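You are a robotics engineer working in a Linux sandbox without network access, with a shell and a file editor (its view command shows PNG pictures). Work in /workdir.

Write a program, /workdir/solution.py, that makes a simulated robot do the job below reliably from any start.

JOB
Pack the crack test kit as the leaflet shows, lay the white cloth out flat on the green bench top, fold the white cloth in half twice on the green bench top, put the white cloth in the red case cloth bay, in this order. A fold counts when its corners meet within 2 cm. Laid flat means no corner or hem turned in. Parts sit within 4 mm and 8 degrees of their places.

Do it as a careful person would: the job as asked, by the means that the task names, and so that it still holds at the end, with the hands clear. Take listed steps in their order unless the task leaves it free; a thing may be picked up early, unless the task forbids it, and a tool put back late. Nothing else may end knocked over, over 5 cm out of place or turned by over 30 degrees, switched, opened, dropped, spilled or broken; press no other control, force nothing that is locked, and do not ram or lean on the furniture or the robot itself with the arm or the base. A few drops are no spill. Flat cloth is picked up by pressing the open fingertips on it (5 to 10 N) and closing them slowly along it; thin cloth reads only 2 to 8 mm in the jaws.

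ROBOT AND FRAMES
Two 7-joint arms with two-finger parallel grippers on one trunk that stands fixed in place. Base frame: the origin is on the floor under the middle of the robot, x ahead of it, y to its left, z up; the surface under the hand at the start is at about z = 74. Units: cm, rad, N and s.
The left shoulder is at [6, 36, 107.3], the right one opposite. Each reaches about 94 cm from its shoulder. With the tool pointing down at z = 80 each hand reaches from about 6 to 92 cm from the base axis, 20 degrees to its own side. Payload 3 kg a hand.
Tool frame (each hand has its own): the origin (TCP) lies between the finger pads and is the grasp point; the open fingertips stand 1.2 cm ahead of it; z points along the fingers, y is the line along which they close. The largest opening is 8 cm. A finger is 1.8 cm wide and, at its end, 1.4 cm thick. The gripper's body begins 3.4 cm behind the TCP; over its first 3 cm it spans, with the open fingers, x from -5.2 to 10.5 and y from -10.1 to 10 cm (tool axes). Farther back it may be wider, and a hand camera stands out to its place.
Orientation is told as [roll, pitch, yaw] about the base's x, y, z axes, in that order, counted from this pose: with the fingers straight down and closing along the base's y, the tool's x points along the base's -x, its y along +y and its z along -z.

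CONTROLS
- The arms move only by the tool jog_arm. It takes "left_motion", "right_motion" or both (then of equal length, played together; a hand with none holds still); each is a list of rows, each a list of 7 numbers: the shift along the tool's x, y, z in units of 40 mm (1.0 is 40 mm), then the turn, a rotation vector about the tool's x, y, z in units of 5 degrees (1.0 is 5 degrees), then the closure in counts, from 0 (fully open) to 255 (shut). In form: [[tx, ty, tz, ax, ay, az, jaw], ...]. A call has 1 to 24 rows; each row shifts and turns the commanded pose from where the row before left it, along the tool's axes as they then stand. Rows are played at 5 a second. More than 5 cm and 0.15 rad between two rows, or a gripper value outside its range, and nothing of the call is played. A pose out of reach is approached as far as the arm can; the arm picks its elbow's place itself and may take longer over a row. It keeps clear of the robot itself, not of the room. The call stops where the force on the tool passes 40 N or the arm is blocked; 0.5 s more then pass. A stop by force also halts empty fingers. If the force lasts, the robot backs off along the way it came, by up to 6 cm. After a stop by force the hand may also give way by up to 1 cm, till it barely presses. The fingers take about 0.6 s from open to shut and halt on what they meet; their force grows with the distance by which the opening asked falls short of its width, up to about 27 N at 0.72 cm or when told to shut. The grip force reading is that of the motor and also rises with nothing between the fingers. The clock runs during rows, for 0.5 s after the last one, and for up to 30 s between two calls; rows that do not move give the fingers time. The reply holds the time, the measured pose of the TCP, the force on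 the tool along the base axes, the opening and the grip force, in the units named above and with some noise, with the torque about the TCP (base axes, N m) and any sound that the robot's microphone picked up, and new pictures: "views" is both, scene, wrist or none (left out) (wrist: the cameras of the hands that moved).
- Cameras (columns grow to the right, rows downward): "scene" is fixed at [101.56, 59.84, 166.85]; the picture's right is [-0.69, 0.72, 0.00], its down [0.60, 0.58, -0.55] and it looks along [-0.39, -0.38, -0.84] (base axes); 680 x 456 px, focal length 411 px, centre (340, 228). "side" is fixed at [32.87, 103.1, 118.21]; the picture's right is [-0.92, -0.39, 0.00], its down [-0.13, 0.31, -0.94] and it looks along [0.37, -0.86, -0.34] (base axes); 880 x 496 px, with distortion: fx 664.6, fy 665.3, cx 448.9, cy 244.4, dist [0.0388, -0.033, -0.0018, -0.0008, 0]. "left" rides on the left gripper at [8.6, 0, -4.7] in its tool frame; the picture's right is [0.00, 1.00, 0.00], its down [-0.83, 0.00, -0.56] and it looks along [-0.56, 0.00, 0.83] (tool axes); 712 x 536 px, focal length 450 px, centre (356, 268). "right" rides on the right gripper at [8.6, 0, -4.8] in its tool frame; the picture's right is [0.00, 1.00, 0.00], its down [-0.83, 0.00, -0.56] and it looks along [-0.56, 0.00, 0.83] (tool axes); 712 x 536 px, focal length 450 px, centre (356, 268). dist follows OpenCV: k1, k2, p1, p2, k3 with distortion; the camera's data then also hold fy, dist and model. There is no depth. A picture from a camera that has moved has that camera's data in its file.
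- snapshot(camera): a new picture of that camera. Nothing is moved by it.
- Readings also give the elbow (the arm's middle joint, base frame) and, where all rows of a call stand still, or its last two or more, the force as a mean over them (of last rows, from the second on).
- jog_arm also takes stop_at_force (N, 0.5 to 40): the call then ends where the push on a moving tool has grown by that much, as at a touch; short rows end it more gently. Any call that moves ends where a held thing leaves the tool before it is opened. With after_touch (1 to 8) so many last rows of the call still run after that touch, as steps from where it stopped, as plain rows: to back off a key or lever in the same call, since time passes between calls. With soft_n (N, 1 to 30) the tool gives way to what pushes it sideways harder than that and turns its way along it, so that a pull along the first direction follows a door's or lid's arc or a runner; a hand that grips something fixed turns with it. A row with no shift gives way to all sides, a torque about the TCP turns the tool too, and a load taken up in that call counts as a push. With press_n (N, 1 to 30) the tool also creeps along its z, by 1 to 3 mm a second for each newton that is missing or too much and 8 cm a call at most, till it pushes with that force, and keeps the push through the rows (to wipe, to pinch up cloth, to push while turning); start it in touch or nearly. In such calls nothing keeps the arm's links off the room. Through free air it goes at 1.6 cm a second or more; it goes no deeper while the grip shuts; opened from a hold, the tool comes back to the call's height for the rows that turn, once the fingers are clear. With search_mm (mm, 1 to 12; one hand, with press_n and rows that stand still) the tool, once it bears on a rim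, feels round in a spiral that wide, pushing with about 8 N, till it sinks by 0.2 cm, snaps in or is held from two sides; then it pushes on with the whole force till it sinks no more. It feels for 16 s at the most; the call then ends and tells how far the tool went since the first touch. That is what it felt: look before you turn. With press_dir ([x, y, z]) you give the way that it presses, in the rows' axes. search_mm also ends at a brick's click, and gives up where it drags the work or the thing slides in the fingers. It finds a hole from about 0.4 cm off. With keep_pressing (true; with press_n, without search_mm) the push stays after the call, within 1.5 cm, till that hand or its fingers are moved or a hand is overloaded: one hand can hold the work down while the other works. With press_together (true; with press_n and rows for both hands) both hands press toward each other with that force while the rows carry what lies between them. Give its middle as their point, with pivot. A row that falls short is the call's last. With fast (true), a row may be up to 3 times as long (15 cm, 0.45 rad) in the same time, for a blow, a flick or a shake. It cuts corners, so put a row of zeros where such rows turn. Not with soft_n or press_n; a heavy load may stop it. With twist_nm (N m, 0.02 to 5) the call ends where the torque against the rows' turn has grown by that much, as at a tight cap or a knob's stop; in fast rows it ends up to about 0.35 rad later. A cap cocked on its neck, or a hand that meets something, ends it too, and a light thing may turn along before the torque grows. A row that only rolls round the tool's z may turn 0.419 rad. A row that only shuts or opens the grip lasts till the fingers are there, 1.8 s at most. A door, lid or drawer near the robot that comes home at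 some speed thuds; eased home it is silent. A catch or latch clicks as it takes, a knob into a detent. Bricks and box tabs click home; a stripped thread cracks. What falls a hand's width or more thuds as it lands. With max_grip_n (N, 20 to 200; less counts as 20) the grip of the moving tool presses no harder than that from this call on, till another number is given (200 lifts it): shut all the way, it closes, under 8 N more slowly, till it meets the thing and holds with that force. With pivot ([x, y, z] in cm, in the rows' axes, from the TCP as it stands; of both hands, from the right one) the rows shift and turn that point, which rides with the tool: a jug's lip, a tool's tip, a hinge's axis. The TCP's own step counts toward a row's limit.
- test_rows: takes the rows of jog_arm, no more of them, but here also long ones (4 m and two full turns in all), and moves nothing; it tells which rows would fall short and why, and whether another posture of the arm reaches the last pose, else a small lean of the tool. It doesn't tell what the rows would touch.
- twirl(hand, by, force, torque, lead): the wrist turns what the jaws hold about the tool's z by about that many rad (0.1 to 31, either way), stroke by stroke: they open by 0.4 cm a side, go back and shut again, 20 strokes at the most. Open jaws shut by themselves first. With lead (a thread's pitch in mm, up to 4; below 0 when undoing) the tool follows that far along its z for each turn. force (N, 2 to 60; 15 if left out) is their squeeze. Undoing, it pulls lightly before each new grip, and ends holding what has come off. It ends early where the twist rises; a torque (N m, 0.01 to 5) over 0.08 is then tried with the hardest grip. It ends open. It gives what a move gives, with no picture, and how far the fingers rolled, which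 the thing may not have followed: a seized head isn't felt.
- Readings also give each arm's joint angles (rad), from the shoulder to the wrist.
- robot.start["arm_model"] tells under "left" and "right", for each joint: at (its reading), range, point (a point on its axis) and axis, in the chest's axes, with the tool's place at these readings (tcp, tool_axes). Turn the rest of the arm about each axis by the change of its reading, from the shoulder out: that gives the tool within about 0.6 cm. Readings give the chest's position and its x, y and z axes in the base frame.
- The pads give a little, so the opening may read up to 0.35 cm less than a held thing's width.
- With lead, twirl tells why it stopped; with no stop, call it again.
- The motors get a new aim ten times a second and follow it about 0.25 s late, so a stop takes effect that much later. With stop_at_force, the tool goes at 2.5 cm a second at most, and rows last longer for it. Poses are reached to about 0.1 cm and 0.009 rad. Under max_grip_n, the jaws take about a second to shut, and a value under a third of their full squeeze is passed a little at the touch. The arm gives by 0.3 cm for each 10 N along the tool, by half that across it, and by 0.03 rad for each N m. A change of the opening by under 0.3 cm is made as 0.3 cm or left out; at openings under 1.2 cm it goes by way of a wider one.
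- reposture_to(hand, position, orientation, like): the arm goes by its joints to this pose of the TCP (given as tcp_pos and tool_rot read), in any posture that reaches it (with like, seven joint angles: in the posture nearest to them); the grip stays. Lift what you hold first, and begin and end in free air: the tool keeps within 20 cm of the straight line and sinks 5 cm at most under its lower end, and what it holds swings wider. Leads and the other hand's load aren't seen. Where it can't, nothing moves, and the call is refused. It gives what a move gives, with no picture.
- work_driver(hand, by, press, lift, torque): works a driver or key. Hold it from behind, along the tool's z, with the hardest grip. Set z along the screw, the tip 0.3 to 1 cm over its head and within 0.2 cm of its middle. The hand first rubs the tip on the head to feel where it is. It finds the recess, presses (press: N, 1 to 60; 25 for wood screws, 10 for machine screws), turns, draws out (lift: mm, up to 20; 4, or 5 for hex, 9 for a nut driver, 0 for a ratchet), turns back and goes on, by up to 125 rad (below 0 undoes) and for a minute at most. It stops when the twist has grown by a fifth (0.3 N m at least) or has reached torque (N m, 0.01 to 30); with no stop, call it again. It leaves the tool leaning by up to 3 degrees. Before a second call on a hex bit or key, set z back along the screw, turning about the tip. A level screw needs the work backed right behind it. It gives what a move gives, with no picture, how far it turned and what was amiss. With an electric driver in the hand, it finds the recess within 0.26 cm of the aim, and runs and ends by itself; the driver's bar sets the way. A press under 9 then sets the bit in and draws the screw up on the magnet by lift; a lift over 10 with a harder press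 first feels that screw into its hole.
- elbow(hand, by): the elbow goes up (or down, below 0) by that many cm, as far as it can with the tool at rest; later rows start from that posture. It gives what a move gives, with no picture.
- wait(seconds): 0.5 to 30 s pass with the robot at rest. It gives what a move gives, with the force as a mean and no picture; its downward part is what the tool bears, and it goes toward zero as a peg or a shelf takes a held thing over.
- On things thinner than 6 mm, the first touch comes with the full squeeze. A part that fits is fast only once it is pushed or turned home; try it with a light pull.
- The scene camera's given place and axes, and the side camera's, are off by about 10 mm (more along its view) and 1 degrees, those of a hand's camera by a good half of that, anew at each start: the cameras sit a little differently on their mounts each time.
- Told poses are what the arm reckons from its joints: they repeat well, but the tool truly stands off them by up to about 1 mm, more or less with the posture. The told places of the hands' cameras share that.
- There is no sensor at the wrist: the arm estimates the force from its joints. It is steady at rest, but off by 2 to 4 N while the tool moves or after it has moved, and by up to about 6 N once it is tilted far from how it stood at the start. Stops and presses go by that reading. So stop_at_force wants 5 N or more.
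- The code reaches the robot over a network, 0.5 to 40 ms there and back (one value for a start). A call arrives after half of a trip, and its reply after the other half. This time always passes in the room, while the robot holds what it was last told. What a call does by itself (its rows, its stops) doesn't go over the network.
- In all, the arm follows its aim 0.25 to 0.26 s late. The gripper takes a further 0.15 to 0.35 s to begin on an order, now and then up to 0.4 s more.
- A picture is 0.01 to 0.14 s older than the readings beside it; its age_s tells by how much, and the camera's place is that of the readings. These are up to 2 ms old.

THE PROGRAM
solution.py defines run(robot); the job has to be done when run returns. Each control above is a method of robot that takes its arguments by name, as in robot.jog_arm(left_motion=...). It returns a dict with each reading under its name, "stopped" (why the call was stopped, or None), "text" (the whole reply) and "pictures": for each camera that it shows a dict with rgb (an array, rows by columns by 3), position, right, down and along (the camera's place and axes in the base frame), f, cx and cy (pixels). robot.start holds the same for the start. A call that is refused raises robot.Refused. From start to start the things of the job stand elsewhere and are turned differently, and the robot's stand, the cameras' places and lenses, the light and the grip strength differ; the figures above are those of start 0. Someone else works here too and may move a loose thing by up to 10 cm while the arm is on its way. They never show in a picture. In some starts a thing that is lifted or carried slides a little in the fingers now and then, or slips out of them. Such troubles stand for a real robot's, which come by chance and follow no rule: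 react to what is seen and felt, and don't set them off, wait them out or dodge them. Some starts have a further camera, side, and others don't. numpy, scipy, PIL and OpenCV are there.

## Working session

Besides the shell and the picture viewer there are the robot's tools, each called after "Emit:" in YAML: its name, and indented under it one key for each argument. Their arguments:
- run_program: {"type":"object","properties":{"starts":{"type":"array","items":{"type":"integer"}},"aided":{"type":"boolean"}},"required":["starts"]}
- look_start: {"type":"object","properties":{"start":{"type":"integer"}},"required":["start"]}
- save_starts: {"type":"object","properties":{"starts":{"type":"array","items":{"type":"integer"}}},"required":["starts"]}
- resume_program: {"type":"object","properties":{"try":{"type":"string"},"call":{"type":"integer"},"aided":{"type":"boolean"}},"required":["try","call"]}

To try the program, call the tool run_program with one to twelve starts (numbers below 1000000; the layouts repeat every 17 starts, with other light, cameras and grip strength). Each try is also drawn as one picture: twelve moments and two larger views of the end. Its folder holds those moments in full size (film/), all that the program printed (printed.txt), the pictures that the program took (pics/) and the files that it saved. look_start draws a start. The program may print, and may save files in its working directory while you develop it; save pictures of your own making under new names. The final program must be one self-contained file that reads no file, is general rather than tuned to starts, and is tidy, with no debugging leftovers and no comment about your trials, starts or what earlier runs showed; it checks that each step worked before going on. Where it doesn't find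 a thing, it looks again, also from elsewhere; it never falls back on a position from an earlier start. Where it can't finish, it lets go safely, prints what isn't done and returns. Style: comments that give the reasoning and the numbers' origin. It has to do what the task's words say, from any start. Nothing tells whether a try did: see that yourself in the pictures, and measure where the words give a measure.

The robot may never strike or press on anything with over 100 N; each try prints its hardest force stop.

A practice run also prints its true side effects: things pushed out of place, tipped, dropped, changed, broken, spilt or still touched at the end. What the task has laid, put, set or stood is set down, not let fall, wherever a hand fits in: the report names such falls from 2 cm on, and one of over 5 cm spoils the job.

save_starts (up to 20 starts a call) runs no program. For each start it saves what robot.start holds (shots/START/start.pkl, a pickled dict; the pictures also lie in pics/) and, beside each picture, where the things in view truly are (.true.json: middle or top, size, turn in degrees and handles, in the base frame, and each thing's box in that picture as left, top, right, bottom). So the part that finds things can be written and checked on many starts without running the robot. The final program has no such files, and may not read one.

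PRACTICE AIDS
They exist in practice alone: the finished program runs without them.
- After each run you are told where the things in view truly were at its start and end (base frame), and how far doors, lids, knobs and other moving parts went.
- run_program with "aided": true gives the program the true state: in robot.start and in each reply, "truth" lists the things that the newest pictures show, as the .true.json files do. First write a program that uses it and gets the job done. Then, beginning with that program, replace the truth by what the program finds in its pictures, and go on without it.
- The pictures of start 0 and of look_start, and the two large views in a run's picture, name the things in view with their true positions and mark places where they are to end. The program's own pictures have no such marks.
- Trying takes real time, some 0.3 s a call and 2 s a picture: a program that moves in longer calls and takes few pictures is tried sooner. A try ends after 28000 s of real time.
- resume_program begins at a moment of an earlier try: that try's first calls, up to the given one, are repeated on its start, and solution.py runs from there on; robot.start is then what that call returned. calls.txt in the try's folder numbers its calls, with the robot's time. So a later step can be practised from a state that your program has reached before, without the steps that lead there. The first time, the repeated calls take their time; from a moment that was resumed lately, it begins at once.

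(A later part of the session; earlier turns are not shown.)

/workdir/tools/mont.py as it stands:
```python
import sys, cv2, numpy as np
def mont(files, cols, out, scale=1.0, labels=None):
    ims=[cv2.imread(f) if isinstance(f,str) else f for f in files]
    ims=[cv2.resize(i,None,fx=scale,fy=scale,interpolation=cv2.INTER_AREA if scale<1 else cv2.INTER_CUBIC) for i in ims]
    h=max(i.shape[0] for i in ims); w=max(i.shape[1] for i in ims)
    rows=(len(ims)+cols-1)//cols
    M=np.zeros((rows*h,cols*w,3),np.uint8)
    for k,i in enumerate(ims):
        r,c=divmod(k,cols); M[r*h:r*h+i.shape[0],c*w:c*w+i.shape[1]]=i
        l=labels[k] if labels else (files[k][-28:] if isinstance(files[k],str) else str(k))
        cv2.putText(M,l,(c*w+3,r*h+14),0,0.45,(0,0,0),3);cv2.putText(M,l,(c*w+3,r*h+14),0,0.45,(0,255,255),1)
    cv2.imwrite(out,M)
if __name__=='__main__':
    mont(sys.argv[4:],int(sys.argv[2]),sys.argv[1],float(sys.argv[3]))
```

```bash
cd /workdir && cat dev/m4_things.py
```

```text
# ---------------------------------------------------------------- the kit

@dataclass(frozen=True)
class Kind:
    """A part as it stands. Sections are (from height, to height, radius, colour), the main one first;
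    the brush is a block whose half width stands in for the radius. depth is how far below its top
    the TCP goes, and mark the radius of a round button or lens on that top."""
    name: str
    sections: tuple
    depth: float
    mark: float = 0.0
    half_length: float = 0.0

    @property
    def height(self):
        return max(section[1] for section in self.sections)

    @property
    def radius(self):
        return max(section[2] for section in self.sections)

    @property
    def width(self):
        """Between the fingers, which hold the top section."""
        return 2 * max(self.sections, key=lambda section: section[1])[2]


# In the leaflet's order. The sizes here and in Case were measured in the hand cameras' pictures.
KINDS = [Kind(colour + " can", ((0.72, 11.0, 2.6, colour), (11.67, 14.9, 2.42, colour)), 2.4) for colour in ("blue", "red", "white")]
KINDS += [Kind("torch", ((3.55, 11.07, 1.19, "yellow"), (0.0, 2.4, 1.57, "dark")), 2.4, mark=0.58),
          Kind("magnifier", ((2.15, 4.55, 1.49, "glossy"), (0.0, 1.3, 1.81, "dark")), 1.15, mark=1.16),
          Kind("brush", ((1.95, 3.97, 1.26, "wood"),), 1.7, half_length=3.9)]


def circle(radius, z, angles):
    c, s = np.cos(angles), np.sin(angles)
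    return np.c_[radius * c, radius * s, z + 0 * c], np.c_[-s, c, 0 * c]


def rectangle(half_x, half_y, z, count=12):
    corners = np.array([[1, 1, 1], [-1, 1, 1], [-1, -1, 1], [1, -1, 1]]) * [half_x, half_y, z]
    sides = np.roll(corners, -1, 0) - corners
    points = corners[:, None] + np.linspace(0.12, 0.88, count)[:, None] * sides[:, None]
    return points.reshape(-1, 3), np.repeat(unit(sides), count, 0)


def round_outline(kind, eye):
    """The outline of each section of a turned part, in the part's frame: two sides and two half rims."""
    bearing, distance = math.atan2(eye[1], eye[0]), math.hypot(eye[0], eye[1])
    curves = [(*circle(kind.mark, kind.height, np.arange(24) * math.pi / 12), UP, None, kind.mark > 0 and eye[2] > kind.height + 4)]
    for low, high, radius, colour in kind.sections:
        side, beside = math.acos(min(radius / max(distance, 0.1), 1)), distance > radius + 0.3
        middle, fan = UP * (low + high) / 2, np.linspace(-0.93, 0.93, 21)
        for z, faces_eye in ((low, eye[2] < low), (high, eye[2] > high)):
            outer = z in (0, kind.height)
            if faces_eye:
                curves.append((*circle(radius, z, bearing + math.pi + (math.pi - side) * fan), middle, colour, outer))
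            else:
                curves.append((*circle(radius, z, bearing + side * fan), middle, colour, beside and (outer or colour not in ("dark", "glossy"))))
        heights = np.linspace(low + 0.15, high - 0.15, 7 + 4 * round((high - low) / 3))
        for angle in (bearing - side, bearing + side):
            curves.append((circle(radius, heights, angle + 0 * heights)[0], UP, middle, colour, beside))
    return curves


def block_outline(kind, eye):
    """The outline of the brush's block: the edges between a face turned to the eye and one turned away."""
    low, high, half_width, colour = kind.sections[0]
    middle, half = UP * (low + high) / 2, np.array([kind.half_length, half_width, (high - low) / 2])
    curves = []
    for along, direction in enumerate(np.eye(3)):
        for signs in lattice([-1, 1], [-1, 1]):
            corner = np.insert(signs, along, 0)
            steps = np.linspace(-0.85, 0.85, (21, 13, 13)[along])[:, None] * direction
            curves.append((middle + (corner + steps) * half, direction, middle, colour, (corner * (eye - middle) > half).sum() == 1))
    return curves


@dataclass(frozen=True)
class Part:
    """A part somewhere: the middle of its foot, its own axes (z from the foot to the top), and how
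    deep it is sunk in a pocket."""
    kind: Kind
    foot: np.ndarray
    axes: np.ndarray
    sunk: float = 0.0

    @property
    def yaw(self):
        return math.atan2(self.axes[1, 0], self.axes[0, 0])

    @property
    def upright(self):
        return self.axes[2, 2] > 0.9

    @property
    def balls(self):
        """Centres of balls of the part's radius that fill it."""
        kind = self.kind
        ends = max(kind.half_length - 1, 0)
        local = lattice(np.linspace(-ends, ends, 1 + int(2 * ends)), [0], np.linspace(1, kind.height - 1, int(kind.height)))
        return self.foot + local @ self.axes.T

    @property
    def column(self):
        kind = self.kind
        if self.upright:
            half = (kind.half_length, kind.radius) if kind.half_length else (0.0, 0.0)
            return Column(self.foot[:2], self.foot[2] + kind.height, half, 0.0 if kind.half_length else kind.radius, self.yaw)
        middle, size, angle = cv2.minAreaRect(self.balls[:, :2].astype(np.float32))
        return Column(np.array(middle), self.balls[:, 2].max() + kind.radius, tuple(np.array(size) / 2), kind.radius, math.radians(angle))

    def lookalikes(self):
        """Colours alone do not tell a lying can's cap from its foot, nor just where it ends."""
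        if self.upright or self.kind.height < 12:
            return [self]
        along = self.axes[:, 2]
        reverse = replace(self, foot=self.foot + self.kind.height * along, axes=self.axes * [-1, 1, -1])
        return [replace(part, foot=part.foot + shift * along) for part in (self, reverse) for shift in (-1.2, 0, 1.2)]

    def corrected(self, x):
        return replace(self, foot=self.foot + x[:3], axes=Rotation.from_rotvec(x[3:]).as_matrix() @ self.axes)

    @property
    def frame(self):
        return self.foot, self.axes

    def own_edges(self, eye):
        edges = Edges.of((block_outline if self.kind.half_length else round_outline)(self.kind, (eye - self.foot) @ self.axes))
        return replace(edges, shown=edges.shown & (edges.points[:, 2] >= self.sunk))

    def fitted(self, views, spread=(0.5, 0.5, 0, 0, 0, 0.15), screens=(), reaches=(0.5, 0.25, 0.1)):
        """The part where the pictures show it, and their support. By default it stays on its footing."""
        x, support = fit_edges(views, self.corrected, spread, reaches, screens)
        return self.corrected(x), support


def is_there(part, views, screens):
    """Whether the pictures show the part at its place: by its colour, by its edges (but a dark part
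    has none against the foam), and in a pocket by the red floor being covered."""
    low, high, radius, colour = part.kind.sections[0]
    seen, support = part.fitted(views, (0.2, 0.2, 0, 0, 0, 0.05), screens, (0.4, 0.2, 0.1))
    outlined = support > 0.45 and np.linalg.norm(seen.foot - part.foot) < (0.6 if part.sunk else 1.2)
    if part.sunk and part.kind.half_length:
        # With one end on the rim the block still covers its pocket, but half of its edges are astray.
        outlined &= support > 0.6
    body = part.foot + lattice([0], [0], np.linspace(max(low, part.sunk) + 0.5, high - 0.3, 6)) @ part.axes.T
    floor = part.foot + circle(0.6 * radius, 0, np.arange(6) * math.pi / 3)[0]
    coloured, dark, red, green = agreement(views, lambda eye: [(colour, body), ("dark", floor), ("red", floor), ("bench", floor)])
    if part.sunk and colour == "glossy":
        return dark > 0.1 and red + green < 0.15
    return coloured > 0.3 and outlined and (not part.sunk or colour == "red" or red < 0.3)


def grounds(kind):
    """The colours of bench, case and foam, as far as the part stands out from them."""
    return [colour for colour in ("bench", "red", "dark") if all(colour != section[3] for section in kind.sections)]


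def part_spots(kind, feet, axes, eye):
    """Spots on a part, by section, and spots 0.7 cm outside its outline, for many placings of it."""
    if kind.half_length:
        # Of the brush, the block, the brass tufts unless it stands on them, and spots 1.1 cm off its upright faces.
        vertical, lengthwise = axes[0, 2], [-3.0, -1.0, 1.0, 3.0]
        beside = [lattice([-5.0, 5.0], [-0.6, 0.6], [3.0]), lattice(lengthwise, [-2.4, 2.4], [3.0]), lattice(lengthwise, [0], [5.1])]
        local = [("wood", lattice([-3.4, -1.2, 1.2, 3.4], [-0.8, 0.8], [2.5, 3.6]))]
        local += [("yellow", lattice(lengthwise, [-0.6, 0.6], [0.4, 1.0]))] if vertical[2] < 0.5 else []
        outside = [spots for spots, up in zip(beside, vertical) if abs(up) < 0.5]
    else:
        # A turned part is taken in axes whose x points away from the eye.
        along, sight = axes[..., 2], feet - eye
        away = unit(sight - dot(sight, along)[:, None] * along) * np.where(dot(sight, along) < 0, 1, -1)[:, None]
        axes = np.stack([away, np.cross(along, away), along], -1)
        local = [(colour, lattice([0], [-0.6 * radius, 0, 0.6 * radius], np.linspace(low + 0.4, high - 0.3, 4)))
                 for low, high, radius, colour in kind.sections]
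        outside = [lattice([0], [-radius - 0.7, radius + 0.7], [low, high]) for low, high, radius, _ in kind.sections]
        outside += [circle(kind.width / 2 + 0.7, kind.height + 0.3, np.array([-0.7, 0, 0.7]))[0],
                    circle(-kind.radius - 0.7, -0.3, np.array([-0.7, 0, 0.7]))[0]]
    local += [(colour, np.vstack(outside)) for colour in grounds(kind)]
    return [(colour, feet[:, None] + points @ axes.transpose(0, 2, 1)) for colour, points in local]


def search_part(kind, views, places, attitude, others):
    """The best supported placing of a part, in that attitude and turned any way, with its main section
    over one of the places (points on the surface that bears it)."""
    (low, high, _, colour), (resting, height, period) = kind.sections[0], attitude
    middles = places + UP * height
    middles = middles[agreement(views, lambda eye: [(colour, middles[:, None])])[0] > 0.3]
    for other in others:
        middles = middles[other.column.distance(middles * [1, 1, 0]) > 1.0]
    all_axes = np.repeat([turn_z(yaw) @ resting for yaw in np.arange(0, period, 0.15)], len(middles), axis=0)
    feet = np.resize(middles, (len(all_axes), 3)) - all_axes[:, :, 2] * (low + high) / 2
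    scores = np.zeros(len(feet))
    for first in range(0, len(feet), 20000):
        some = slice(first, first + 20000)
        inside, outside = np.split(agreement(views, lambda eye: part_spots(kind, feet[some], all_axes[some], eye)), [-len(grounds(kind))])
        scores[some] = (inside[0] + inside.mean(0)) / 2 * (0.25 + 0.75 * np.minimum(outside.sum(0), 1))
    found = [(None, 0.0)]
    while len(found) < 7 and scores.max(initial=0) > 0.3 and found[-1][1] < 0.8:
        best = scores.argmax()
        guess = Part(kind, feet[best], all_axes[best])
        part, support = max((option.fitted(views, screens=others, reaches=(0.8, 0.5, 0.35, 0.2, 0.1)) for option in guess.lookalikes()),
                            key=lambda fit: fit[1])
        found.append((part, math.sqrt(support * scores[best])))
        scores[np.linalg.norm(feet - feet[best], axis=1) < 0.7] = 0
    return max(found, key=lambda option: option[1])


def attitudes(kind):
    """The ways in which a part can rest, standing first: its axes, the height of its main section's
    middle, and the turn after which it looks the same again."""
    low, high, radius, _ = kind.sections[0]
    # A part with a wide foot lies with its top a little low.
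    sag = 0.0 if kind.radius - kind.width / 2 < 0.25 else math.atan2(kind.radius - kind.width / 2, kind.height - kind.sections[1][1])
    ways = [((0, 0, 0), (low + high) / 2, math.pi if kind.half_length else 0.1),
            ((-math.pi / 2 - sag, 0, 0), (kind.radius + radius) / 2, 2 * math.pi)]
    if kind.half_length:
        ways += [((0, math.pi / 2, 0), kind.half_length, 2 * math.pi), ((math.pi, 0, 0), (high - low) / 2, math.pi)]
    return [(Rotation.from_rotvec(turn).as_matrix(), height, period) for turn, height, period in ways]


@dataclass(frozen=True)
class Case:
    """The case, with the can pockets along its far wall and the small pockets along its right wall."""
    middle: np.ndarray
    yaw: float

    FLOOR, CAN_FOAM, LOW_FOAM, WALL = 74.4, 78.0, 76.4, 78.8
    CAN_POCKETS = [(12.0, -8.55), (12.0, 0.95), (12.0, 10.45)]
    TAGS = [(8.16, y) for _, y in CAN_POCKETS]
    SMALL_POCKETS = {"torch": (4.2, -11.37), "magnifier": (-2.0, -11.37), "brush": (-10.79, -11.37)}
    BAY, BAY_HALF = (-4.5, 3.85), (11.7, 11.35)

    def xy(self, local):
        return self.middle + np.asarray(local) @ turn_z(self.yaw)[:2, :2].T

    def corrected(self, x):
        return Case(self.middle + x[:2], self.yaw + x[2])

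    @property
    def columns(self):
        boxes = [((side * 16.35, 0), self.WALL, (0.15, 15.5)) for side in (-1, 1)]
        boxes += [((0, side * 15.35), self.WALL, (16.5, 0.15)) for side in (-1, 1)]
        boxes += [((11.8, 0), self.CAN_FOAM, (4.6, 15.3)), ((-4.6, -11.4), self.LOW_FOAM, (11.7, 3.9))]
        return [Column(self.xy(middle), top, half, 0.0, self.yaw) for middle, top, half in boxes]

    @property
    def footprint(self):
        return Column(self.middle, self.WALL, (16.5, 15.5), 0.0, self.yaw)

    @property
    def frame(self):
        return at(self.middle, 0), turn_z(self.yaw)

    def own_edges(self, eye):
        """The rims of the pockets and the borders of the tags."""
        around = np.linspace(0, 2 * math.pi, 40, endpoint=False)
        shapes = [circle(2.7, self.CAN_FOAM, around)] * 3 + [rectangle(0.575, 2.225, self.CAN_FOAM, 8)] * 3
        shapes += [circle(1.7, self.LOW_FOAM, around), circle(1.95, self.LOW_FOAM, around), rectangle(4.1, 1.4, self.LOW_FOAM)]
        middles = self.CAN_POCKETS + self.TAGS + list(self.SMALL_POCKETS.values())
        return Edges.of([(points + at(xy, 0), tangents, at(xy, points[0, 2]), None, True) for (points, tangents), xy in zip(shapes, middles)])

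    def fitted(self, views, screens=(), reaches=(0.4, 0.2, 0.1)):
        x, support = fit_edges(views, self.corrected, (0.3, 0.3, 0.01), reaches, screens)
        return self.corrected(x), support


def search_flat(views, groups, middles, yaws):
    """The best place and turn of a thing, given by groups of coloured spots in its own frame.
    The score is the least of the groups' agreements, with their mean to break ties."""
    best = []
    for yaw in yaws:
        shares = agreement(views, lambda eye: [(colour, np.c_[middles, 0 * middles[:, 0]][:, None] + points @ turn_z(yaw).T)
                                               for colour, points in groups])
        scores = (shares.min(0) + shares.mean(0)) / 2
        best.append((middles[scores.argmax()], yaw, scores.max()))
    return max(best, key=lambda option: option[2])


def search_case(views, near=None):
    """By the red bay, the foam on two sides of it, the bench around it and the red top of the wall."""
    groups = [("red", lattice([-13, -5, 5.5], [-5, 4, 12], [Case.FLOOR])),
              ("dark", np.vstack([lattice([8.5, 15], [-13.5, -3.8, 5.7, 14], [Case.CAN_FOAM]),
                                  lattice([-14, -6, 1], [-14.2, -8.5], [Case.LOW_FOAM])])),
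              ("bench", rectangle(18.3, 17.3, 76.5, 5)[0])]
    if near is None:
        near = Case(*search_flat(views, groups, lattice(np.arange(30, 90, 1.5), np.arange(-10, 70, 1.5)), np.arange(-0.6, 0.61, 0.1))[:2])
    groups.append(("red", rectangle(16.35, 15.35, Case.WALL, 8)[0]))
    middles = near.middle + lattice(np.arange(-3, 3.1, 0.25), np.arange(-3, 3.1, 0.25))
    found = Case(*search_flat(views, groups, middles, near.yaw + np.arange(-0.1, 0.11, 0.02))[:2])
    return found.fitted(views, reaches=(0.8, 0.5, 0.3, 0.2))


def calibrate(views, case, case_spread, screens):
    """Fits the camera's mount, and the case's place as far as case_spread lets it. Views from several
    headings tell the two apart. It begins from where each view alone shows the case."""
    camera, spread = views[0].camera, np.r_[case_spread, [0.5] * 3, [0.01] * 3]
    points = case.own_edges(None).points
    seen = [(view, view.project(origin + points @ axes.T)) for view in views for origin, axes in [search_case([view], case)[0].frame]]

    def misses(x):
        origin, axes = case.corrected(x * spread).frame
        return np.concatenate([(view.project(origin + points @ axes.T, camera.mount + (x * spread)[3:]) - pixels).ravel() / 20
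                               for view, pixels in seen] + [x])

    x = least_squares(misses, np.zeros(9), loss="soft_l1", f_scale=0.2).x * spread
    case, mount = case.corrected(x), camera.mount + x[3:]
    # The two arms' reckonings differ by 1 to 2 mm. Unless the case may give that much, the mount is fitted 1 cm off.
    for give in (0.0, 1.0):
        spread[:3] = np.maximum(spread[:3], give * np.array([0.15, 0.15, 0.004]))
        x, support = fit_edges(views, case.corrected, spread, (0.6, 0.4, 0.25, 0.15, 0.1), screens, mount=lambda x: mount + x[3:])
        case, mount = case.corrected(x), mount + x[3:]
    if support > 0.6:
        camera.mount = mount
    return case, support


def search_leaflet(views, case):
    """The leaflet's board (42 cm wide, 26.5 high, leaning back 13.5 cm) as a stair of obstacles.
    It is found by the white margin along its foot and its right side, from the corner between them."""
    foot, slope = lattice([0.0], np.linspace(0.7, 30, 10), [BENCH_Z]), np.array([13.5, 0, 26.5])
    side = at((0, 0), BENCH_Z) + np.linspace(0.03, 0.4, 6)[:, None] * slope
    groups = [("white", foot + 0.02 * slope), ("bench", foot - [0.6, 0, 0]), ("white", side + [0, 0.5, 0]), ("bench", side - [0, 0.7, 0])]
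    corners = case.middle + lattice(np.arange(8, 35, 0.4), np.arange(-38, 5, 0.4))
    corner, yaw, score = search_flat(views, groups, corners, np.arange(-0.24, 0.25, 0.03))
    steps = [Column(corner + turn_z(yaw)[:2, :2] @ [9.65 + 1.35 * i, 21], BENCH_Z + 5.3 * (i + 1), (9.65 - 1.35 * i, 21), 0.0, yaw)
             for i in range(5)]
    return steps, score


def search_near_edge(views, case):
    """The x at which the green begins, on the robot's side of the case."""
    xs, ys = np.arange(10, case.middle[0] - 16, 0.1), case.middle[1] + np.arange(-70, 25, 2.0)
    line = lattice(xs, ys, [BENCH_Z]).reshape(len(xs), -1, 3)
    on, off = agreement(views, lambda eye: [("bench", line + [0.25, 0, 0]), ("bench", line - [0.25, 0, 0])])
    return xs[np.argmax(ndimage.uniform_filter1d(on - off, 5))], (on - off).max()
```

```bash
cd /workdir && cat dev/m3_vision.py dev/m5_place.py
```

```text
# ---------------------------------------------------------------- pictures

# Colours as ranges of (red - green, blue - green, brightness), in logarithms and counted from the
# bench top in the same picture, which takes out the light's and the camera's cast.
ANY = (-9.0, 9.0)
COLOURS = {"bench": ((-0.16, 0.12), (-0.14, 0.11), (-0.85, 0.5)),
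           "red": ((0.75, 9.0), (-0.2, 9.0), ANY),
           "blue": ((-9.0, 0.4), (0.36, 9.0), ANY),
           "yellow": (ANY, (-9.0, -0.6), ANY),
           "wood": ((0.33, 0.8), (-0.55, -0.04), (-0.8, 0.7)),
           "white": ((0.13, 0.45), (0.0, 0.36), (-0.2, 9.0)),
           "dark": ((0.05, 0.5), (-0.05, 0.45), (-9.0, -0.2)),
           "glossy": ((0.03, 0.5), (-0.08, 0.45), (-9.0, 0.6))}
# How the logarithms of red, green and blue change from any background to a thing of that colour.
HINTS = {"red": (1, -1, 0), "blue": (-1, 0, 1), "yellow": (0.5, 0.5, -1), "wood": (1, 0, -1), "white": (0.7, 0, 0.3),
         "dark": (-0.2, -0.6, -0.2), "glossy": (-0.2, -0.6, -0.2), None: (0, 0, 0)}


class Camera:
    """What is learnt about a hand's camera: how it sits off its told place (shift and turn, in its
    own axes), and the colour in which it sees the bench."""

    def __init__(self):
        self.mount = np.zeros(6)
        self.bench = None


class View:
    """One picture, with the pose of the hand that took it."""

    def __init__(self, picture, camera, hand_pose):
        self.picture, self.camera, self.hand_pose = picture, camera, hand_pose
        self.sharp = cv2.GaussianBlur(picture["rgb"].astype(np.float32), (0, 0), 0.7)
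        red, green, blue = np.moveaxis(np.log(cv2.GaussianBlur(self.sharp, (0, 0), 0.9) + 4), -1, 0)
        tones = np.stack([red - green, blue - green, (red + green + blue) / 3], -1)
        greenish = (tones[..., 0] < -0.08) & (tones[..., 1] < 0.02) & (tones[..., 1] > -0.6)
        if greenish.mean() > 0.08 or camera.bench is None:
            camera.bench = np.median(tones[greenish] if greenish.any() else tones[0], axis=0)
        self.tones = tones - camera.bench
        self.maps = {"free": self._beside_fingers()}

    def _beside_fingers(self):
        free = np.zeros(self.sharp.shape[:2], np.uint8)
        free[3:-3, 3:-3] = 1
        pose = self.hand_pose
        for finger in finger_points(pose.gap).reshape(2, 2, -1, 3).swapaxes(0, 1):
            corners = self.project(pose.p + finger.reshape(-1, 3) @ pose.axes.T)
            hull = cv2.convexHull(np.clip(corners, -3000, 3000).astype(np.int32))
            cv2.fillConvexPoly(free, hull, 0)
            cv2.polylines(free, [hull], True, 0, 50)
        return free.astype(np.float32)

    def frame(self, mount=None):
        mount = self.camera.mount if mount is None else mount
        axes = np.array([self.picture[name] for name in ("right", "down", "along")]).T
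        return self.picture["position"] + axes @ mount[:3], axes @ Rotation.from_rotvec(mount[3:]).as_matrix()

    @property
    def eye(self):
        return self.frame()[0]

    def project(self, points, mount=None):
        eye, axes = self.frame(mount)
        local = (points - eye) @ axes
        centre = np.array([self.picture["cx"], self.picture["cy"]]) - 0.5
        return self.picture["f"] * local[..., :2] / np.maximum(local[..., 2:], 0.1) + centre

    def map(self, colour):
        """How far each pixel has that colour, from 0 to 1."""
        if colour not in self.maps:
            low, high = np.array(COLOURS[colour], np.float32).T
            inside = np.minimum(self.tones - low, high - self.tones) / np.float32([0.08, 0.08, 0.2])
            self.maps[colour] = np.clip(inside.min(-1) + 0.5, 0, 1) * self.maps["free"]
        return self.maps[colour]

    def read(self, pixels, colour):
        column, row = (np.clip(np.rint(pixels[..., i]), 0, self.sharp.shape[1 - i] - 1).astype(int) for i in (0, 1))
        return self.map(colour)[row, column]

    def snap(self, edges, reach, mount=None):
        """For the points of a model's edges, the picture's edges within reach cm across them.
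        Returns their pixels, the normals, which points are in view and which have found an edge."""
        pixels = self.project(edges.points, mount)
        normals = unit(self.project(edges.points + 0.01 * edges.tangents, mount) - pixels)[:, ::-1] * [-1, 1]
        normals *= np.where(dot(normals, self.project(edges.inside, mount) - pixels) < 0, -1, 1)[:, None]
        reach = np.clip(reach * self.picture["f"] / np.linalg.norm(edges.points - self.eye, axis=1), 1.5, 30.0)[:, None]
        offsets = np.arange(-reach.max() - 2.5, reach.max() + 2.51, 0.25)
        line = np.clip(pixels[:, None] + normals[:, None] * offsets[:, None], -9, 9999).astype(np.float32)
        profile = cv2.remap(self.sharp, line[..., 0], line[..., 1], cv2.INTER_CUBIC, borderMode=cv2.BORDER_REPLICATE)
        slope, offsets = np.linalg.norm(profile[:, 9:-5] - profile[:, 5:-9], axis=2), offsets[8:-8]
        before, here, after = slope[:, :-2], slope[:, 1:-1], slope[:, 2:]
        step = np.log((np.maximum(profile[:, 16:], 0) + 4) / (np.maximum(profile[:, :-16], 0) + 4))
        fitting = (dot(step, edges.hints[:, None]) > 0.08) | ~edges.hints.any(1)[:, None]
        # A slope of 4 grey levels a pixel stands out of the grain; of two edges the nearer is preferred.
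        merit = fitting * (here > 4) * (here >= np.maximum(before, after)) * np.sqrt(here) * np.maximum(1.3 - (offsets / reach) ** 2, 0)
        best = np.arange(len(pixels)), merit.argmax(1)
        shift = offsets[best[1]] + 0.125 * (before - after)[best] / np.minimum((before - 2 * here + after)[best], -1e-3)
        in_view = self.read(pixels, "free") > 0
        return pixels + normals * shift[:, None], normals, in_view, in_view & (merit[best] > 0)


@dataclass(frozen=True)
class Edges:
    """Points on a model's edges with the way the edge runs, a point on the thing's side of it,
    how the colour changes toward that side (see HINTS), and whether the edge shows at all."""
    points: np.ndarray
    tangents: np.ndarray
    inside: np.ndarray
    hints: np.ndarray
    shown: np.ndarray

    @staticmethod
    def of(curves):
        """From a list of (points, tangents, inside, colour, shown)."""
        rows = [np.broadcast_arrays(points, tangents, inside, HINTS[colour], shown) for points, tangents, inside, colour, shown in curves]
        *vectors, shown = (np.vstack(column) for column in zip(*rows))
        return Edges(*vectors, shown[:, 0])

    def placed(self, origin, axes):
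        return replace(self, points=origin + self.points @ axes.T, tangents=self.tangents @ axes.T, inside=origin + self.inside @ axes.T)


def behind(parts, points, eye):
    """Which points the parts hide from the eye."""
    hidden = np.zeros(len(points), bool)
    for part in parts:
        rays, to_balls = unit(points - eye), part.balls - eye
        depth = rays @ to_balls.T
        near = dot(to_balls, to_balls) - depth ** 2 < (part.kind.radius + 0.3) ** 2
        hidden |= (near & (depth < np.linalg.norm(points - eye, axis=1)[:, None] + 1)).any(1)
    return hidden


def agreement(views, spots):
    """For many candidate places at once, how far groups of spots have their colours, over all views.
    spots(eye) gives [(colour, points), ...] with the points as candidates x spots x 3."""
    hits = seen = 0
    for view in views:
        groups = [(colour, view.project(points)) for colour, points in spots(view.eye)]
        hits = hits + np.array([view.read(pixels, colour).mean(-1) for colour, pixels in groups])
        seen = seen + np.array([view.read(pixels, "free").mean(-1) for _, pixels in groups])
    return hits / np.maximum(seen, 0.5)


def fit_edges(views, model, spread, reaches, screens=(), mount=lambda x: None):
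    """Fits the corrections x of a thing, model(x), to the pictures. spread is how far each may be off
    (0 fixes it), reaches how far edges are sought in each round, screens are parts that may hide it.
    Returns x and the support: the share of its edges in view that lie on an edge of the picture."""
    spread = np.array(spread, float)
    x = np.zeros(len(spread))
    for reach in reaches:
        found, expected = [], 0
        for view in views:
            own = model(x * spread).own_edges(view.eye)
            edges = own.placed(*model(x * spread).frame)
            pixels, normals, in_view, hit = view.snap(edges, reach, mount(x * spread))
            shown = edges.shown & ~behind(screens, edges.points, view.eye)
            found.append((view, own.points[hit & shown], pixels[hit & shown], normals[hit & shown]))
            expected += (in_view & shown).sum()

        def misses(x):
            origin, axes = model(x * spread).frame
            return np.concatenate([dot(view.project(origin + points @ axes.T, mount(x * spread)) - pixels, normals)
                                   for view, points, pixels, normals in found])

        x = least_squares(lambda x: np.r_[misses(x), x], x, loss="cauchy", f_scale=max(0.7, 8 * reach), max_nfev=15).x
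    return x * spread, (np.abs(misses(x)) < 1.8).sum() / max(expected, 16)


# ---------------------------------------------------------------- the workplace

PARKED = {"left": Pose(np.array([36.0, 52.0, 110.0])), "right": Pose(np.array([36.0, -52.0, 110.0]))}
# The joints there with the elbow up; the arms are mirror images, so one list does for both.
PARKED_JOINTS = [-0.49, -0.85, 0.0, 2.6, 0.0, 1.4, -0.49]
# Where the hand camera looks, from the case's middle, and with which heading.
CASE_VIEWS = [((4, -2), 1.2), ((4, -2), -0.2), ((4, -4), -1.6), ((10, -6), -3.0)]
PART_VIEWS = [((15, -32), -3.3), ((-8, -32), -3.1), ((0, -32), -1.5)]
FURTHER_VIEWS = [[((0, -5), -1.0), ((12, -22), -0.3), ((-5, -48), -1.0)], [((18, -45), -0.6), ((-5, 20), 0.0), ((-8, -25), 0.3)]]
FOUND = 0.5
# Until the parts are found, anything as tall as a can may stand anywhere.
ANYWHERE = [Column(np.array([65.0, 0.0]), BENCH_Z + 15.5, (45.0, 80.0))]


class Workplace:
    """The robot, and what it has seen of the bench."""

    def __init__(self, robot):
        self.robot, self.arms = robot, Arms(robot)
        self.cameras = {hand: Camera() for hand in HANDS}
        self.case, self.near_edge, self.pockets = None, None, {}
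        self.parts, self.overview = {}, []
        self.leaflet = []
        self.unknown = ANYWHERE
        self.doing = 0

    def obstacles(self, without=None):
        parts = [part.column for name, part in self.parts.items() if name != without]
        return parts + self.leaflet + self.unknown + (self.case.columns if self.case else [])

    def travel(self, hand, goal, load=None, without=None, margin=3.0):
        """Takes a hand to a pose through free air. Returns why it stopped, or None."""
        return self.arms.move(hand, *route(hand, self.arms.aim[hand], goal, self.obstacles(without), load, margin), turn=0.145)

    def park(self, hand):
        arms = self.arms
        stuck = np.linalg.norm(arms.aim[hand].p - PARKED[hand].p) > 3 and self.travel(hand, PARKED[hand])
        if stuck:
            arms.move(hand, arms.aim[hand].at_height(PARKED[hand].p[2]))
        if stuck or arms.twist(hand) > 0.4:
            arms.reposture(hand, PARKED[hand], PARKED_JOINTS)

    def go(self, hand, goal):
        """The same for an empty hand that works alone; the other one makes way first."""
        self.park(OTHER[hand])
        stopped = FELL_SHORT if self.arms.twist(hand) > 1.25 else self.travel(hand, goal)
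        if stopped != FELL_SHORT:
            return stopped
        self.park(hand)
        return self.travel(hand, goal)

    def look(self, hand):
        picture = self.robot.snapshot(camera=hand)["pictures"][hand]
        return View(picture, self.cameras[hand], self.arms.measured(hand).but(gap=self.arms.width(hand)))

    def look_at(self, hand, xy, distance, yaw):
        poses = [looking(hand, xy, distance + farther, yaw) for farther in (0, 4, 8, 12)]
        self.go(hand, poses[np.argmax(np.minimum(Postures(hand, poses).clearance(self.obstacles()), 3.0))])
        return self.look(hand)

    def find_case(self):
        """Finds the case, and calibrates the left camera on it. Returns the views."""
        for xy in [(50, 26), (62, 26), (50, 10), (50, 42), (55, -5)]:
            views = [self.look_at("left", xy, 48, 0.0)]
            case, support = search_case(views)
            if support > 0.35:
                views += [self.look_at("left", case.xy(offset), 39, yaw) for offset, yaw in CASE_VIEWS]
                case, support = calibrate(views, case, (1.0, 1.0, 0.05), self.parts.values())
                if support > 0.6:
                    self.case = case
                    return views
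        raise Unfinished("the case is not to be seen")

    def follow_case(self):
        """Finds the case again, as it may have been moved; what is packed has gone along. Returns the views."""
        views = [self.look_at("left", self.case.xy((2, -2)), 44, yaw) for yaw in (0.0, -1.0)]
        case, support = self.case.fitted(views, self.parts.values())
        if support < 0.6:
            case, support = search_case(views)
        if support < 0.4:
            raise Unfinished("the case is not to be seen")
        self.case = case
        self.parts = {name: self.home(part.kind) if part.sunk else part for name, part in self.parts.items()}
        return views

    def calibrate_right_camera(self):
        for distance in (44, 50):
            views = [self.look_at("right", self.case.xy((3, -5)), distance, yaw) for yaw in (0.4, 1.4)]
            if calibrate(views, self.case, (0, 0, 0), self.parts.values())[1] > 0.85:
                return

    def survey(self):
        """Finds everything but the cloth."""
        views = self.find_case()
        self.read_tags(views)
        self.leaflet = search_leaflet(views, self.case)[0]
        self.calibrate_right_camera()
        self.find_parts(KINDS)
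        self.leaflet, score = search_leaflet(views + self.overview, self.case)
        if score < FOUND:
            self.leaflet = [Column(self.case.xy((32, 4)), BENCH_Z + 26.5, (12.0, 30.0))]
        self.near_edge, score = search_near_edge(views + self.overview, self.case)
        if score < FOUND:
            raise Unfinished("the bench's near edge is not to be seen")

    def read_tags(self, views):
        """Each can belongs in the pocket that is tagged with its colour."""
        spots = np.array([at(self.case.xy(tag), Case.CAN_FOAM) for tag in Case.TAGS])[:, None] + lattice([0], [-1, 0, 1], [0])
        colours = ("blue", "red", "white")
        shares = agreement(views, lambda eye: [(colour, spots) for colour in colours])
        self.pockets = {colour + " can": Case.CAN_POCKETS[share.argmax()] for colour, share in zip(colours, shares)}
        if len(set(self.pockets.values())) < 3:
            raise Unfinished("the pockets' tags cannot be told apart")
        self.pockets.update(Case.SMALL_POCKETS)

    def home(self, kind):
        """The part as it is to sit in its pocket."""
        pocket = self.pockets[kind.name]
        rim = Case.CAN_FOAM if pocket in Case.CAN_POCKETS else Case.LOW_FOAM
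        return Part(kind, at(self.case.xy(pocket), Case.FLOOR), turn_z(self.case.yaw), rim - Case.FLOOR)

    def others(self, kind):
        return [part for name, part in self.parts.items() if name != kind.name]

    def resting_places(self):
        """Points, 0.4 cm apart, of the bench and of the case's floor and foam."""
        xy = self.case.middle + lattice(np.arange(-22, 41, 0.4), np.arange(-70, 36, 0.4))
        places = np.c_[xy, np.full(len(xy), BENCH_Z)]
        places[self.case.footprint.distance(places) < 0, 2] = Case.FLOOR
        for foam in self.case.columns[-2:]:
            places[foam.distance(places) < 0, 2] = foam.top
        return places

    def find_parts(self, kinds):
        """Finds these parts, on the bench at first, then in the case too and from further places."""
        for kind in kinds:
            self.parts.pop(kind.name, None)
        self.overview, self.unknown, places = [], ANYWHERE, self.resting_places()
        for round_, spots in enumerate([PART_VIEWS] + FURTHER_VIEWS):
            self.overview += [self.look_at("left", self.case.xy(offset), 48, yaw) for offset, yaw in spots]
            for kind in kinds:
                if kind.name not in self.parts:
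                    self._find_part(kind, places if round_ else places[places[:, 2] == BENCH_Z], round_ > 0)
            if len(self.parts) == len(KINDS):
                self.unknown = []
                return
        raise Unfinished("not to be seen: " + ", ".join(kind.name for kind in kinds if kind.name not in self.parts))

    def _find_part(self, kind, places, thorough):
        best = None, 0.0
        for attitude in attitudes(kind):
            if best[1] < 0.8:
                best = max(best, search_part(kind, self.overview, places, attitude, self.others(kind)), key=lambda found: found[1])
        if best[1] > (FOUND if thorough else 0.65):
            self.parts[kind.name] = best[0]
```

```bash
cd /workdir && grep -l "55.09, 24.03, 76.44" runs/0*/notes.txt; grep -l "49.65, 18.55, 78.22" runs/0*/notes.txt; grep -l "49.82, 23.39, 78.42" runs/0*/notes.txt;  grep -l "49.61, 23.43, 78.58" runs/0*/notes.txt; cat tools/shot.py; cat tools/slips.py; cat dev/logs.py; cat dev/off.py
```

```text
runs/062_start127/notes.txt
runs/061_start118/notes.txt
runs/062_start119/notes.txt
runs/054_start51/notes.txt
"""shot.py out cols scale run:call ... -> montage of the pictures of these calls, prints cloth truth"""
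import sys; sys.path.insert(0,'/workdir/dev')
from logs import *
out,cols,scale=sys.argv[1],int(sys.argv[2]),float(sys.argv[3]); ims=[]; cache={}
for a in sys.argv[4:]:
    r,cs=a.split(':')
    if r not in cache: cache[r]=load(os.path.basename(glob.glob('/workdir/runs/'+r.replace('_','_start'))[0]))
    L=cache[r]
    for c in cs.split(','):
        i=int(c)
        while i>0 and not L[i][2]['pictures']: i-=1
        for p in L[i][2]['pictures'].values():
            im=cv2.resize(cv2.imread(p['file']),(int(712*scale),int(536*scale)),interpolation=cv2.INTER_AREA); cv2.putText(im,'%s:%d'%(r,i),(3,14),0,.5,(0,255,255),1); ims.append(im)
        if os.environ.get('T'):
            for t in L[i][2].get('truth') or []:
                if t['name'].endswith(os.environ['T']): print(r,i,t.get('own_corners') or t['centre'],t.get('lies_open',t.get('tilt')),t.get('top_z',''))
ims+=[ims[0]*0]*(-len(ims)%cols)
cv2.imwrite(out,np.vstack([np.hstack(ims[i:i+cols]) for i in range(0,len(ims),cols)]))
import sys,pickle,glob,numpy as np
from scipy.spatial.transform import Rotation as R
for pat in sys.argv[1:]:
  for d in sorted(glob.glob('/workdir/runs/%s_start*'%pat)):
    try: L=pickle.load(open(d+'/log.pkl','rb'))
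    except Exception: continue
    held=None; out=[]; last={}
    for i,(n,k,e) in enumerate(L):
        T={t['name']:t for t in e.get('truth') or []}
        for nm,t in T.items():
            if 'centre' in t and 'cloth' not in nm:
                c=np.array(t['centre'])
                if nm in last and nm!=(held or [None])[0] and np.linalg.norm(c-last[nm])>2.5: out.append('%d:MOVED %s %.1f'%(i,nm[-12:],np.linalg.norm(c-last[nm])))
                last[nm]=c
        if 'left_tcp_pos' not in e: continue
        p=np.array(e['left_tcp_pos'])
        if held is None and e['left_width']>2 and e['left_grip_force']>10:
            c=[(np.linalg.norm(np.array(t['centre'])[:2]-p[:2]),nm) for nm,t in T.items() if 'centre' in t and 'cloth' not in nm]
            if c and min(c)[0]<3: nm=min(c)[1]; held=[nm,p[2]-T[nm]['centre'][2],p[2],e['t']]
        elif held:
            if held[0] in T and (e['left_grip_force']>10):
                dz=p[2]-T[held[0]]['centre'][2]
                if abs(dz-held[1])>.35: out.append('%d:%s %.1f (lift %.1f, %.0fs)'%(i,held[0][-12:],dz-held[1],p[2]-held[2],e['t']-held[3])); held[1]=dz
            if e['left_grip_force']<10 or e['left_width']<1: held=None
    print(d.split('/')[-1],'; '.join(out))
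import pickle,glob,cv2,numpy as np,os
def load(run):
    L=pickle.load(open(f'/workdir/runs/{run}/log.pkl','rb'))
    F=sorted(glob.glob(f'/workdir/runs/{run}/pics/*.png'),key=lambda f:int(os.path.basename(f).split('_')[0]))
    F0=[f for f in F if os.path.basename(f).startswith('000_')]; F=[f for f in F if f not in F0]
    for i,(n,k,e) in enumerate(L):
        for c,p in e['pictures'].items():
            if i==0: p['file']=([f for f in F0 if f.endswith(f'_{c}.png')]+[None])[0]
            else:
                j=next(j for j,f in enumerate(F) if f.endswith(f'_{c}.png')); p['file']=F.pop(j)
    return L
def pic(p): return dict(p,rgb=cv2.imread(p['file'])[...,::-1].copy())
import sys,glob,time; sys.path.insert(0,'/workdir/dev'); sys.path.insert(0,'/workdir/tools')
from logs import load,pic
from mont import mont
for f in sorted(glob.glob('/workdir/dev/m[0-9]*_*.py')): exec(compile(open(f).read(),f,'exec'))
np.set_printoptions(precision=2,suppress=True,linewidth=170)
def shots(run,h='left'):
    """(index, picture, hand pose, truth) for each picture of that hand"""
    L=load(run); out=[]; last=None
    for i,(n,k,e) in enumerate(L):
        if h+'_tcp_pos' in e: last=e
        if h in e['pictures'] and e['pictures'][h].get('file'):
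            r,p,y=last[h+'_tool_rot']
            out.append((i,e['pictures'][h],Pose(np.array(last[h+'_tcp_pos']),y,-p,r,last[h+'_width']),{t['name']:t for t in e.get('truth',[])}))
    return out
def mk(s,cam): return View(pic(s[1]),cam,s[2])
PAL=dict(bench=(0,130,0),red=(0,0,255),blue=(255,0,0),yellow=(0,255,255),wood=(0,110,200),white=(255,255,255),dark=(110,110,110))
def classes(v):
    im=np.zeros(v.sharp.shape,np.float32)
    for c,col in PAL.items():
        m=v.map(c)[...,None]; im=im*(1-m)+m*np.float32(col)
    return im.astype(np.uint8)
def bgr(v): return v.picture['rgb'][...,::-1].copy()

def draw(im,v,P,shown=None,col=(0,255,255),mount=None):
    uv=v.project(P,mount)
    for i,q in enumerate(uv):
        if (shown is None or shown[i]) and abs(q).max()<3000: cv2.circle(im,(int(q[0]*16),int(q[1]*16)),16,col,-1,cv2.LINE_AA,4)
    return im
NAMES={'blue can':'blue cleaner can','red can':'red dye can','white can':'white developer can','torch':'inspection torch','magnifier':'stand magnifier','brush':'brass block brush'}
def mounts(run):
    import re
    for l in open(f'/workdir/runs/{run}/notes.txt'):
        if 'mounts' in l: return [np.array(m.split(),float) for m in re.findall(r'\[([^\]]*)\]',l)[1:]]
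def calib(run):
    """left camera, case: calibrated offline from the first five views (cached)"""
    import pickle,os
    f=f'/tmp/cal_{run}.pkl'; S=shots(run); cam=Camera(); V=[mk(x,cam) for x in S[1:6]]
    if not os.path.exists(f):
        case,_=calibrate(V,search_case(V[:1])[0],(1,1,.05),()); m=cam.mount
        R=shots(run,'right'); rc=Camera()
        if len(R)>2: calibrate([mk(x,rc) for x in R[1:3]],case,(0,0,0),())
        pickle.dump((m,case.middle,case.yaw,rc.mount,rc.bench),open(f,'wb'))
    m,c,y,rm,rb=pickle.load(open(f,'rb')); cam.mount=m; rc=Camera(); rc.mount=rm; rc.bench=rb
    return cam,Case(c,y),rc
def tpart(k,t): return Part(k,np.array(t['centre'])-UP*t['size'][2]/2,turn_z(math.radians(t['yaw']+90)))
def overlay(v,p,im=None,col=(0,255,255)):
    E=p.own_edges(v.eye).placed(*p.frame); return draw(bgr(v) if im is None else im,v,E.points,E.shown,col)
```

```bash
cd /workdir && python tools/slips.py 061 062 054; T=brush python tools/shot.py view/a.png 4 0.55 062_128:134,136,138,144 062_127:120,122,124,130 061_118:137,139,141,147 062_119:114,116,118,124
```

```text
061_start102 95:MOVED nd magnifier 5.3
061_start103 121: block brush 9.0 (lift 9.0, 4s)
061_start104 
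061_start105 94:MOVED nd magnifier 6.3
061_start107 49:red dye can 0.5 (lift 7.0, 5s); 93:MOVED nd magnifier 6.1
061_start110 
061_start112 32: cleaner can 0.4 (lift 7.1, 5s); 47:red dye can 2.2 (lift 3.0, 2s); 108:MOVED nd magnifier 6.0; 110:MOVED nd magnifier 3.1
061_start113 117:MOVED  block brush 2.9; 119:MOVED  block brush 17.0; 121:MOVED  block brush 2.5
061_start115 
061_start116 
061_start117 
061_start118 32: cleaner can 0.5 (lift 7.1, 5s); 53:red dye can 0.4 (lift 4.9, 6s); 67:eveloper can 2.3 (lift 2.8, 2s)
062_start119 
062_start120 
062_start121 
062_start122 
062_start123 30: cleaner can 0.4 (lift 3.0, 2s); 47:red dye can 0.4 (lift 3.0, 2s)
062_start124 
062_start125 
062_start126 93:MOVED nd magnifier 6.1; 115:MOVED nd magnifier 3.0; 117:MOVED nd magnifier 29.6; 119:MOVED nd magnifier 2.5
062_start127 32: cleaner can 0.7 (lift 7.0, 5s)
062_start128 
062_start129 
062_start130 132:MOVED  block brush 3.0; 134:MOVED  block brush 17.0; 136:MOVED  block brush 2.5
054_start51 
054_start52 126: block brush 9.0 (lift 9.0, 4s); 143:MOVED  block brush 6.3; 168: block brush 9.5 (lift 9.0, 3s)
054_start53 
054_start54 133:MOVED  block brush 6.4
054_start55 
054_start56 
054_start59 65:eveloper can 0.5 (lift 6.8, 6s)
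054_start61 
054_start62 49:red dye can 0.6 (lift 7.0, 5s); 111:MOVED  block brush 8.2
054_start65 
054_start66 119:MOVED  block brush 6.3; 144: block brush 9.7 (lift 9.0, 4s)
054_start67 
062_128 134 [48.6, 10.0, 79.0] 0 
062_128 136 [49.6, 23.5, 81.6] 0 
062_128 138 [49.2, 23.6, 85.5] 0 
062_128 144 [49.4, 23.7, 77.4] 17 
062_127 120 [50.4, 0.3, 79.0] 0 
062_127 122 [54.7, 23.7, 81.3] 1 
062_127 124 [54.3, 23.5, 84.2] 1 
062_127 124 [54.3, 23.5, 84.2] 1 
061_118 137 [73.1, 8.7, 79.0] 0 
061_118 139 [49.6, 18.5, 81.7] 0 
061_118 141 [49.6, 18.4, 82.8] 0 
061_118 141 [49.6, 18.4, 82.8] 0 
062_119 114 [61.7, 12.3, 79.0] 0 
062_119 116 [49.8, 23.6, 81.7] 0 
062_119 118 [49.7, 23.8, 82.6] 0 
062_119 123 [50.0, 23.6, 76.5] 2 
```

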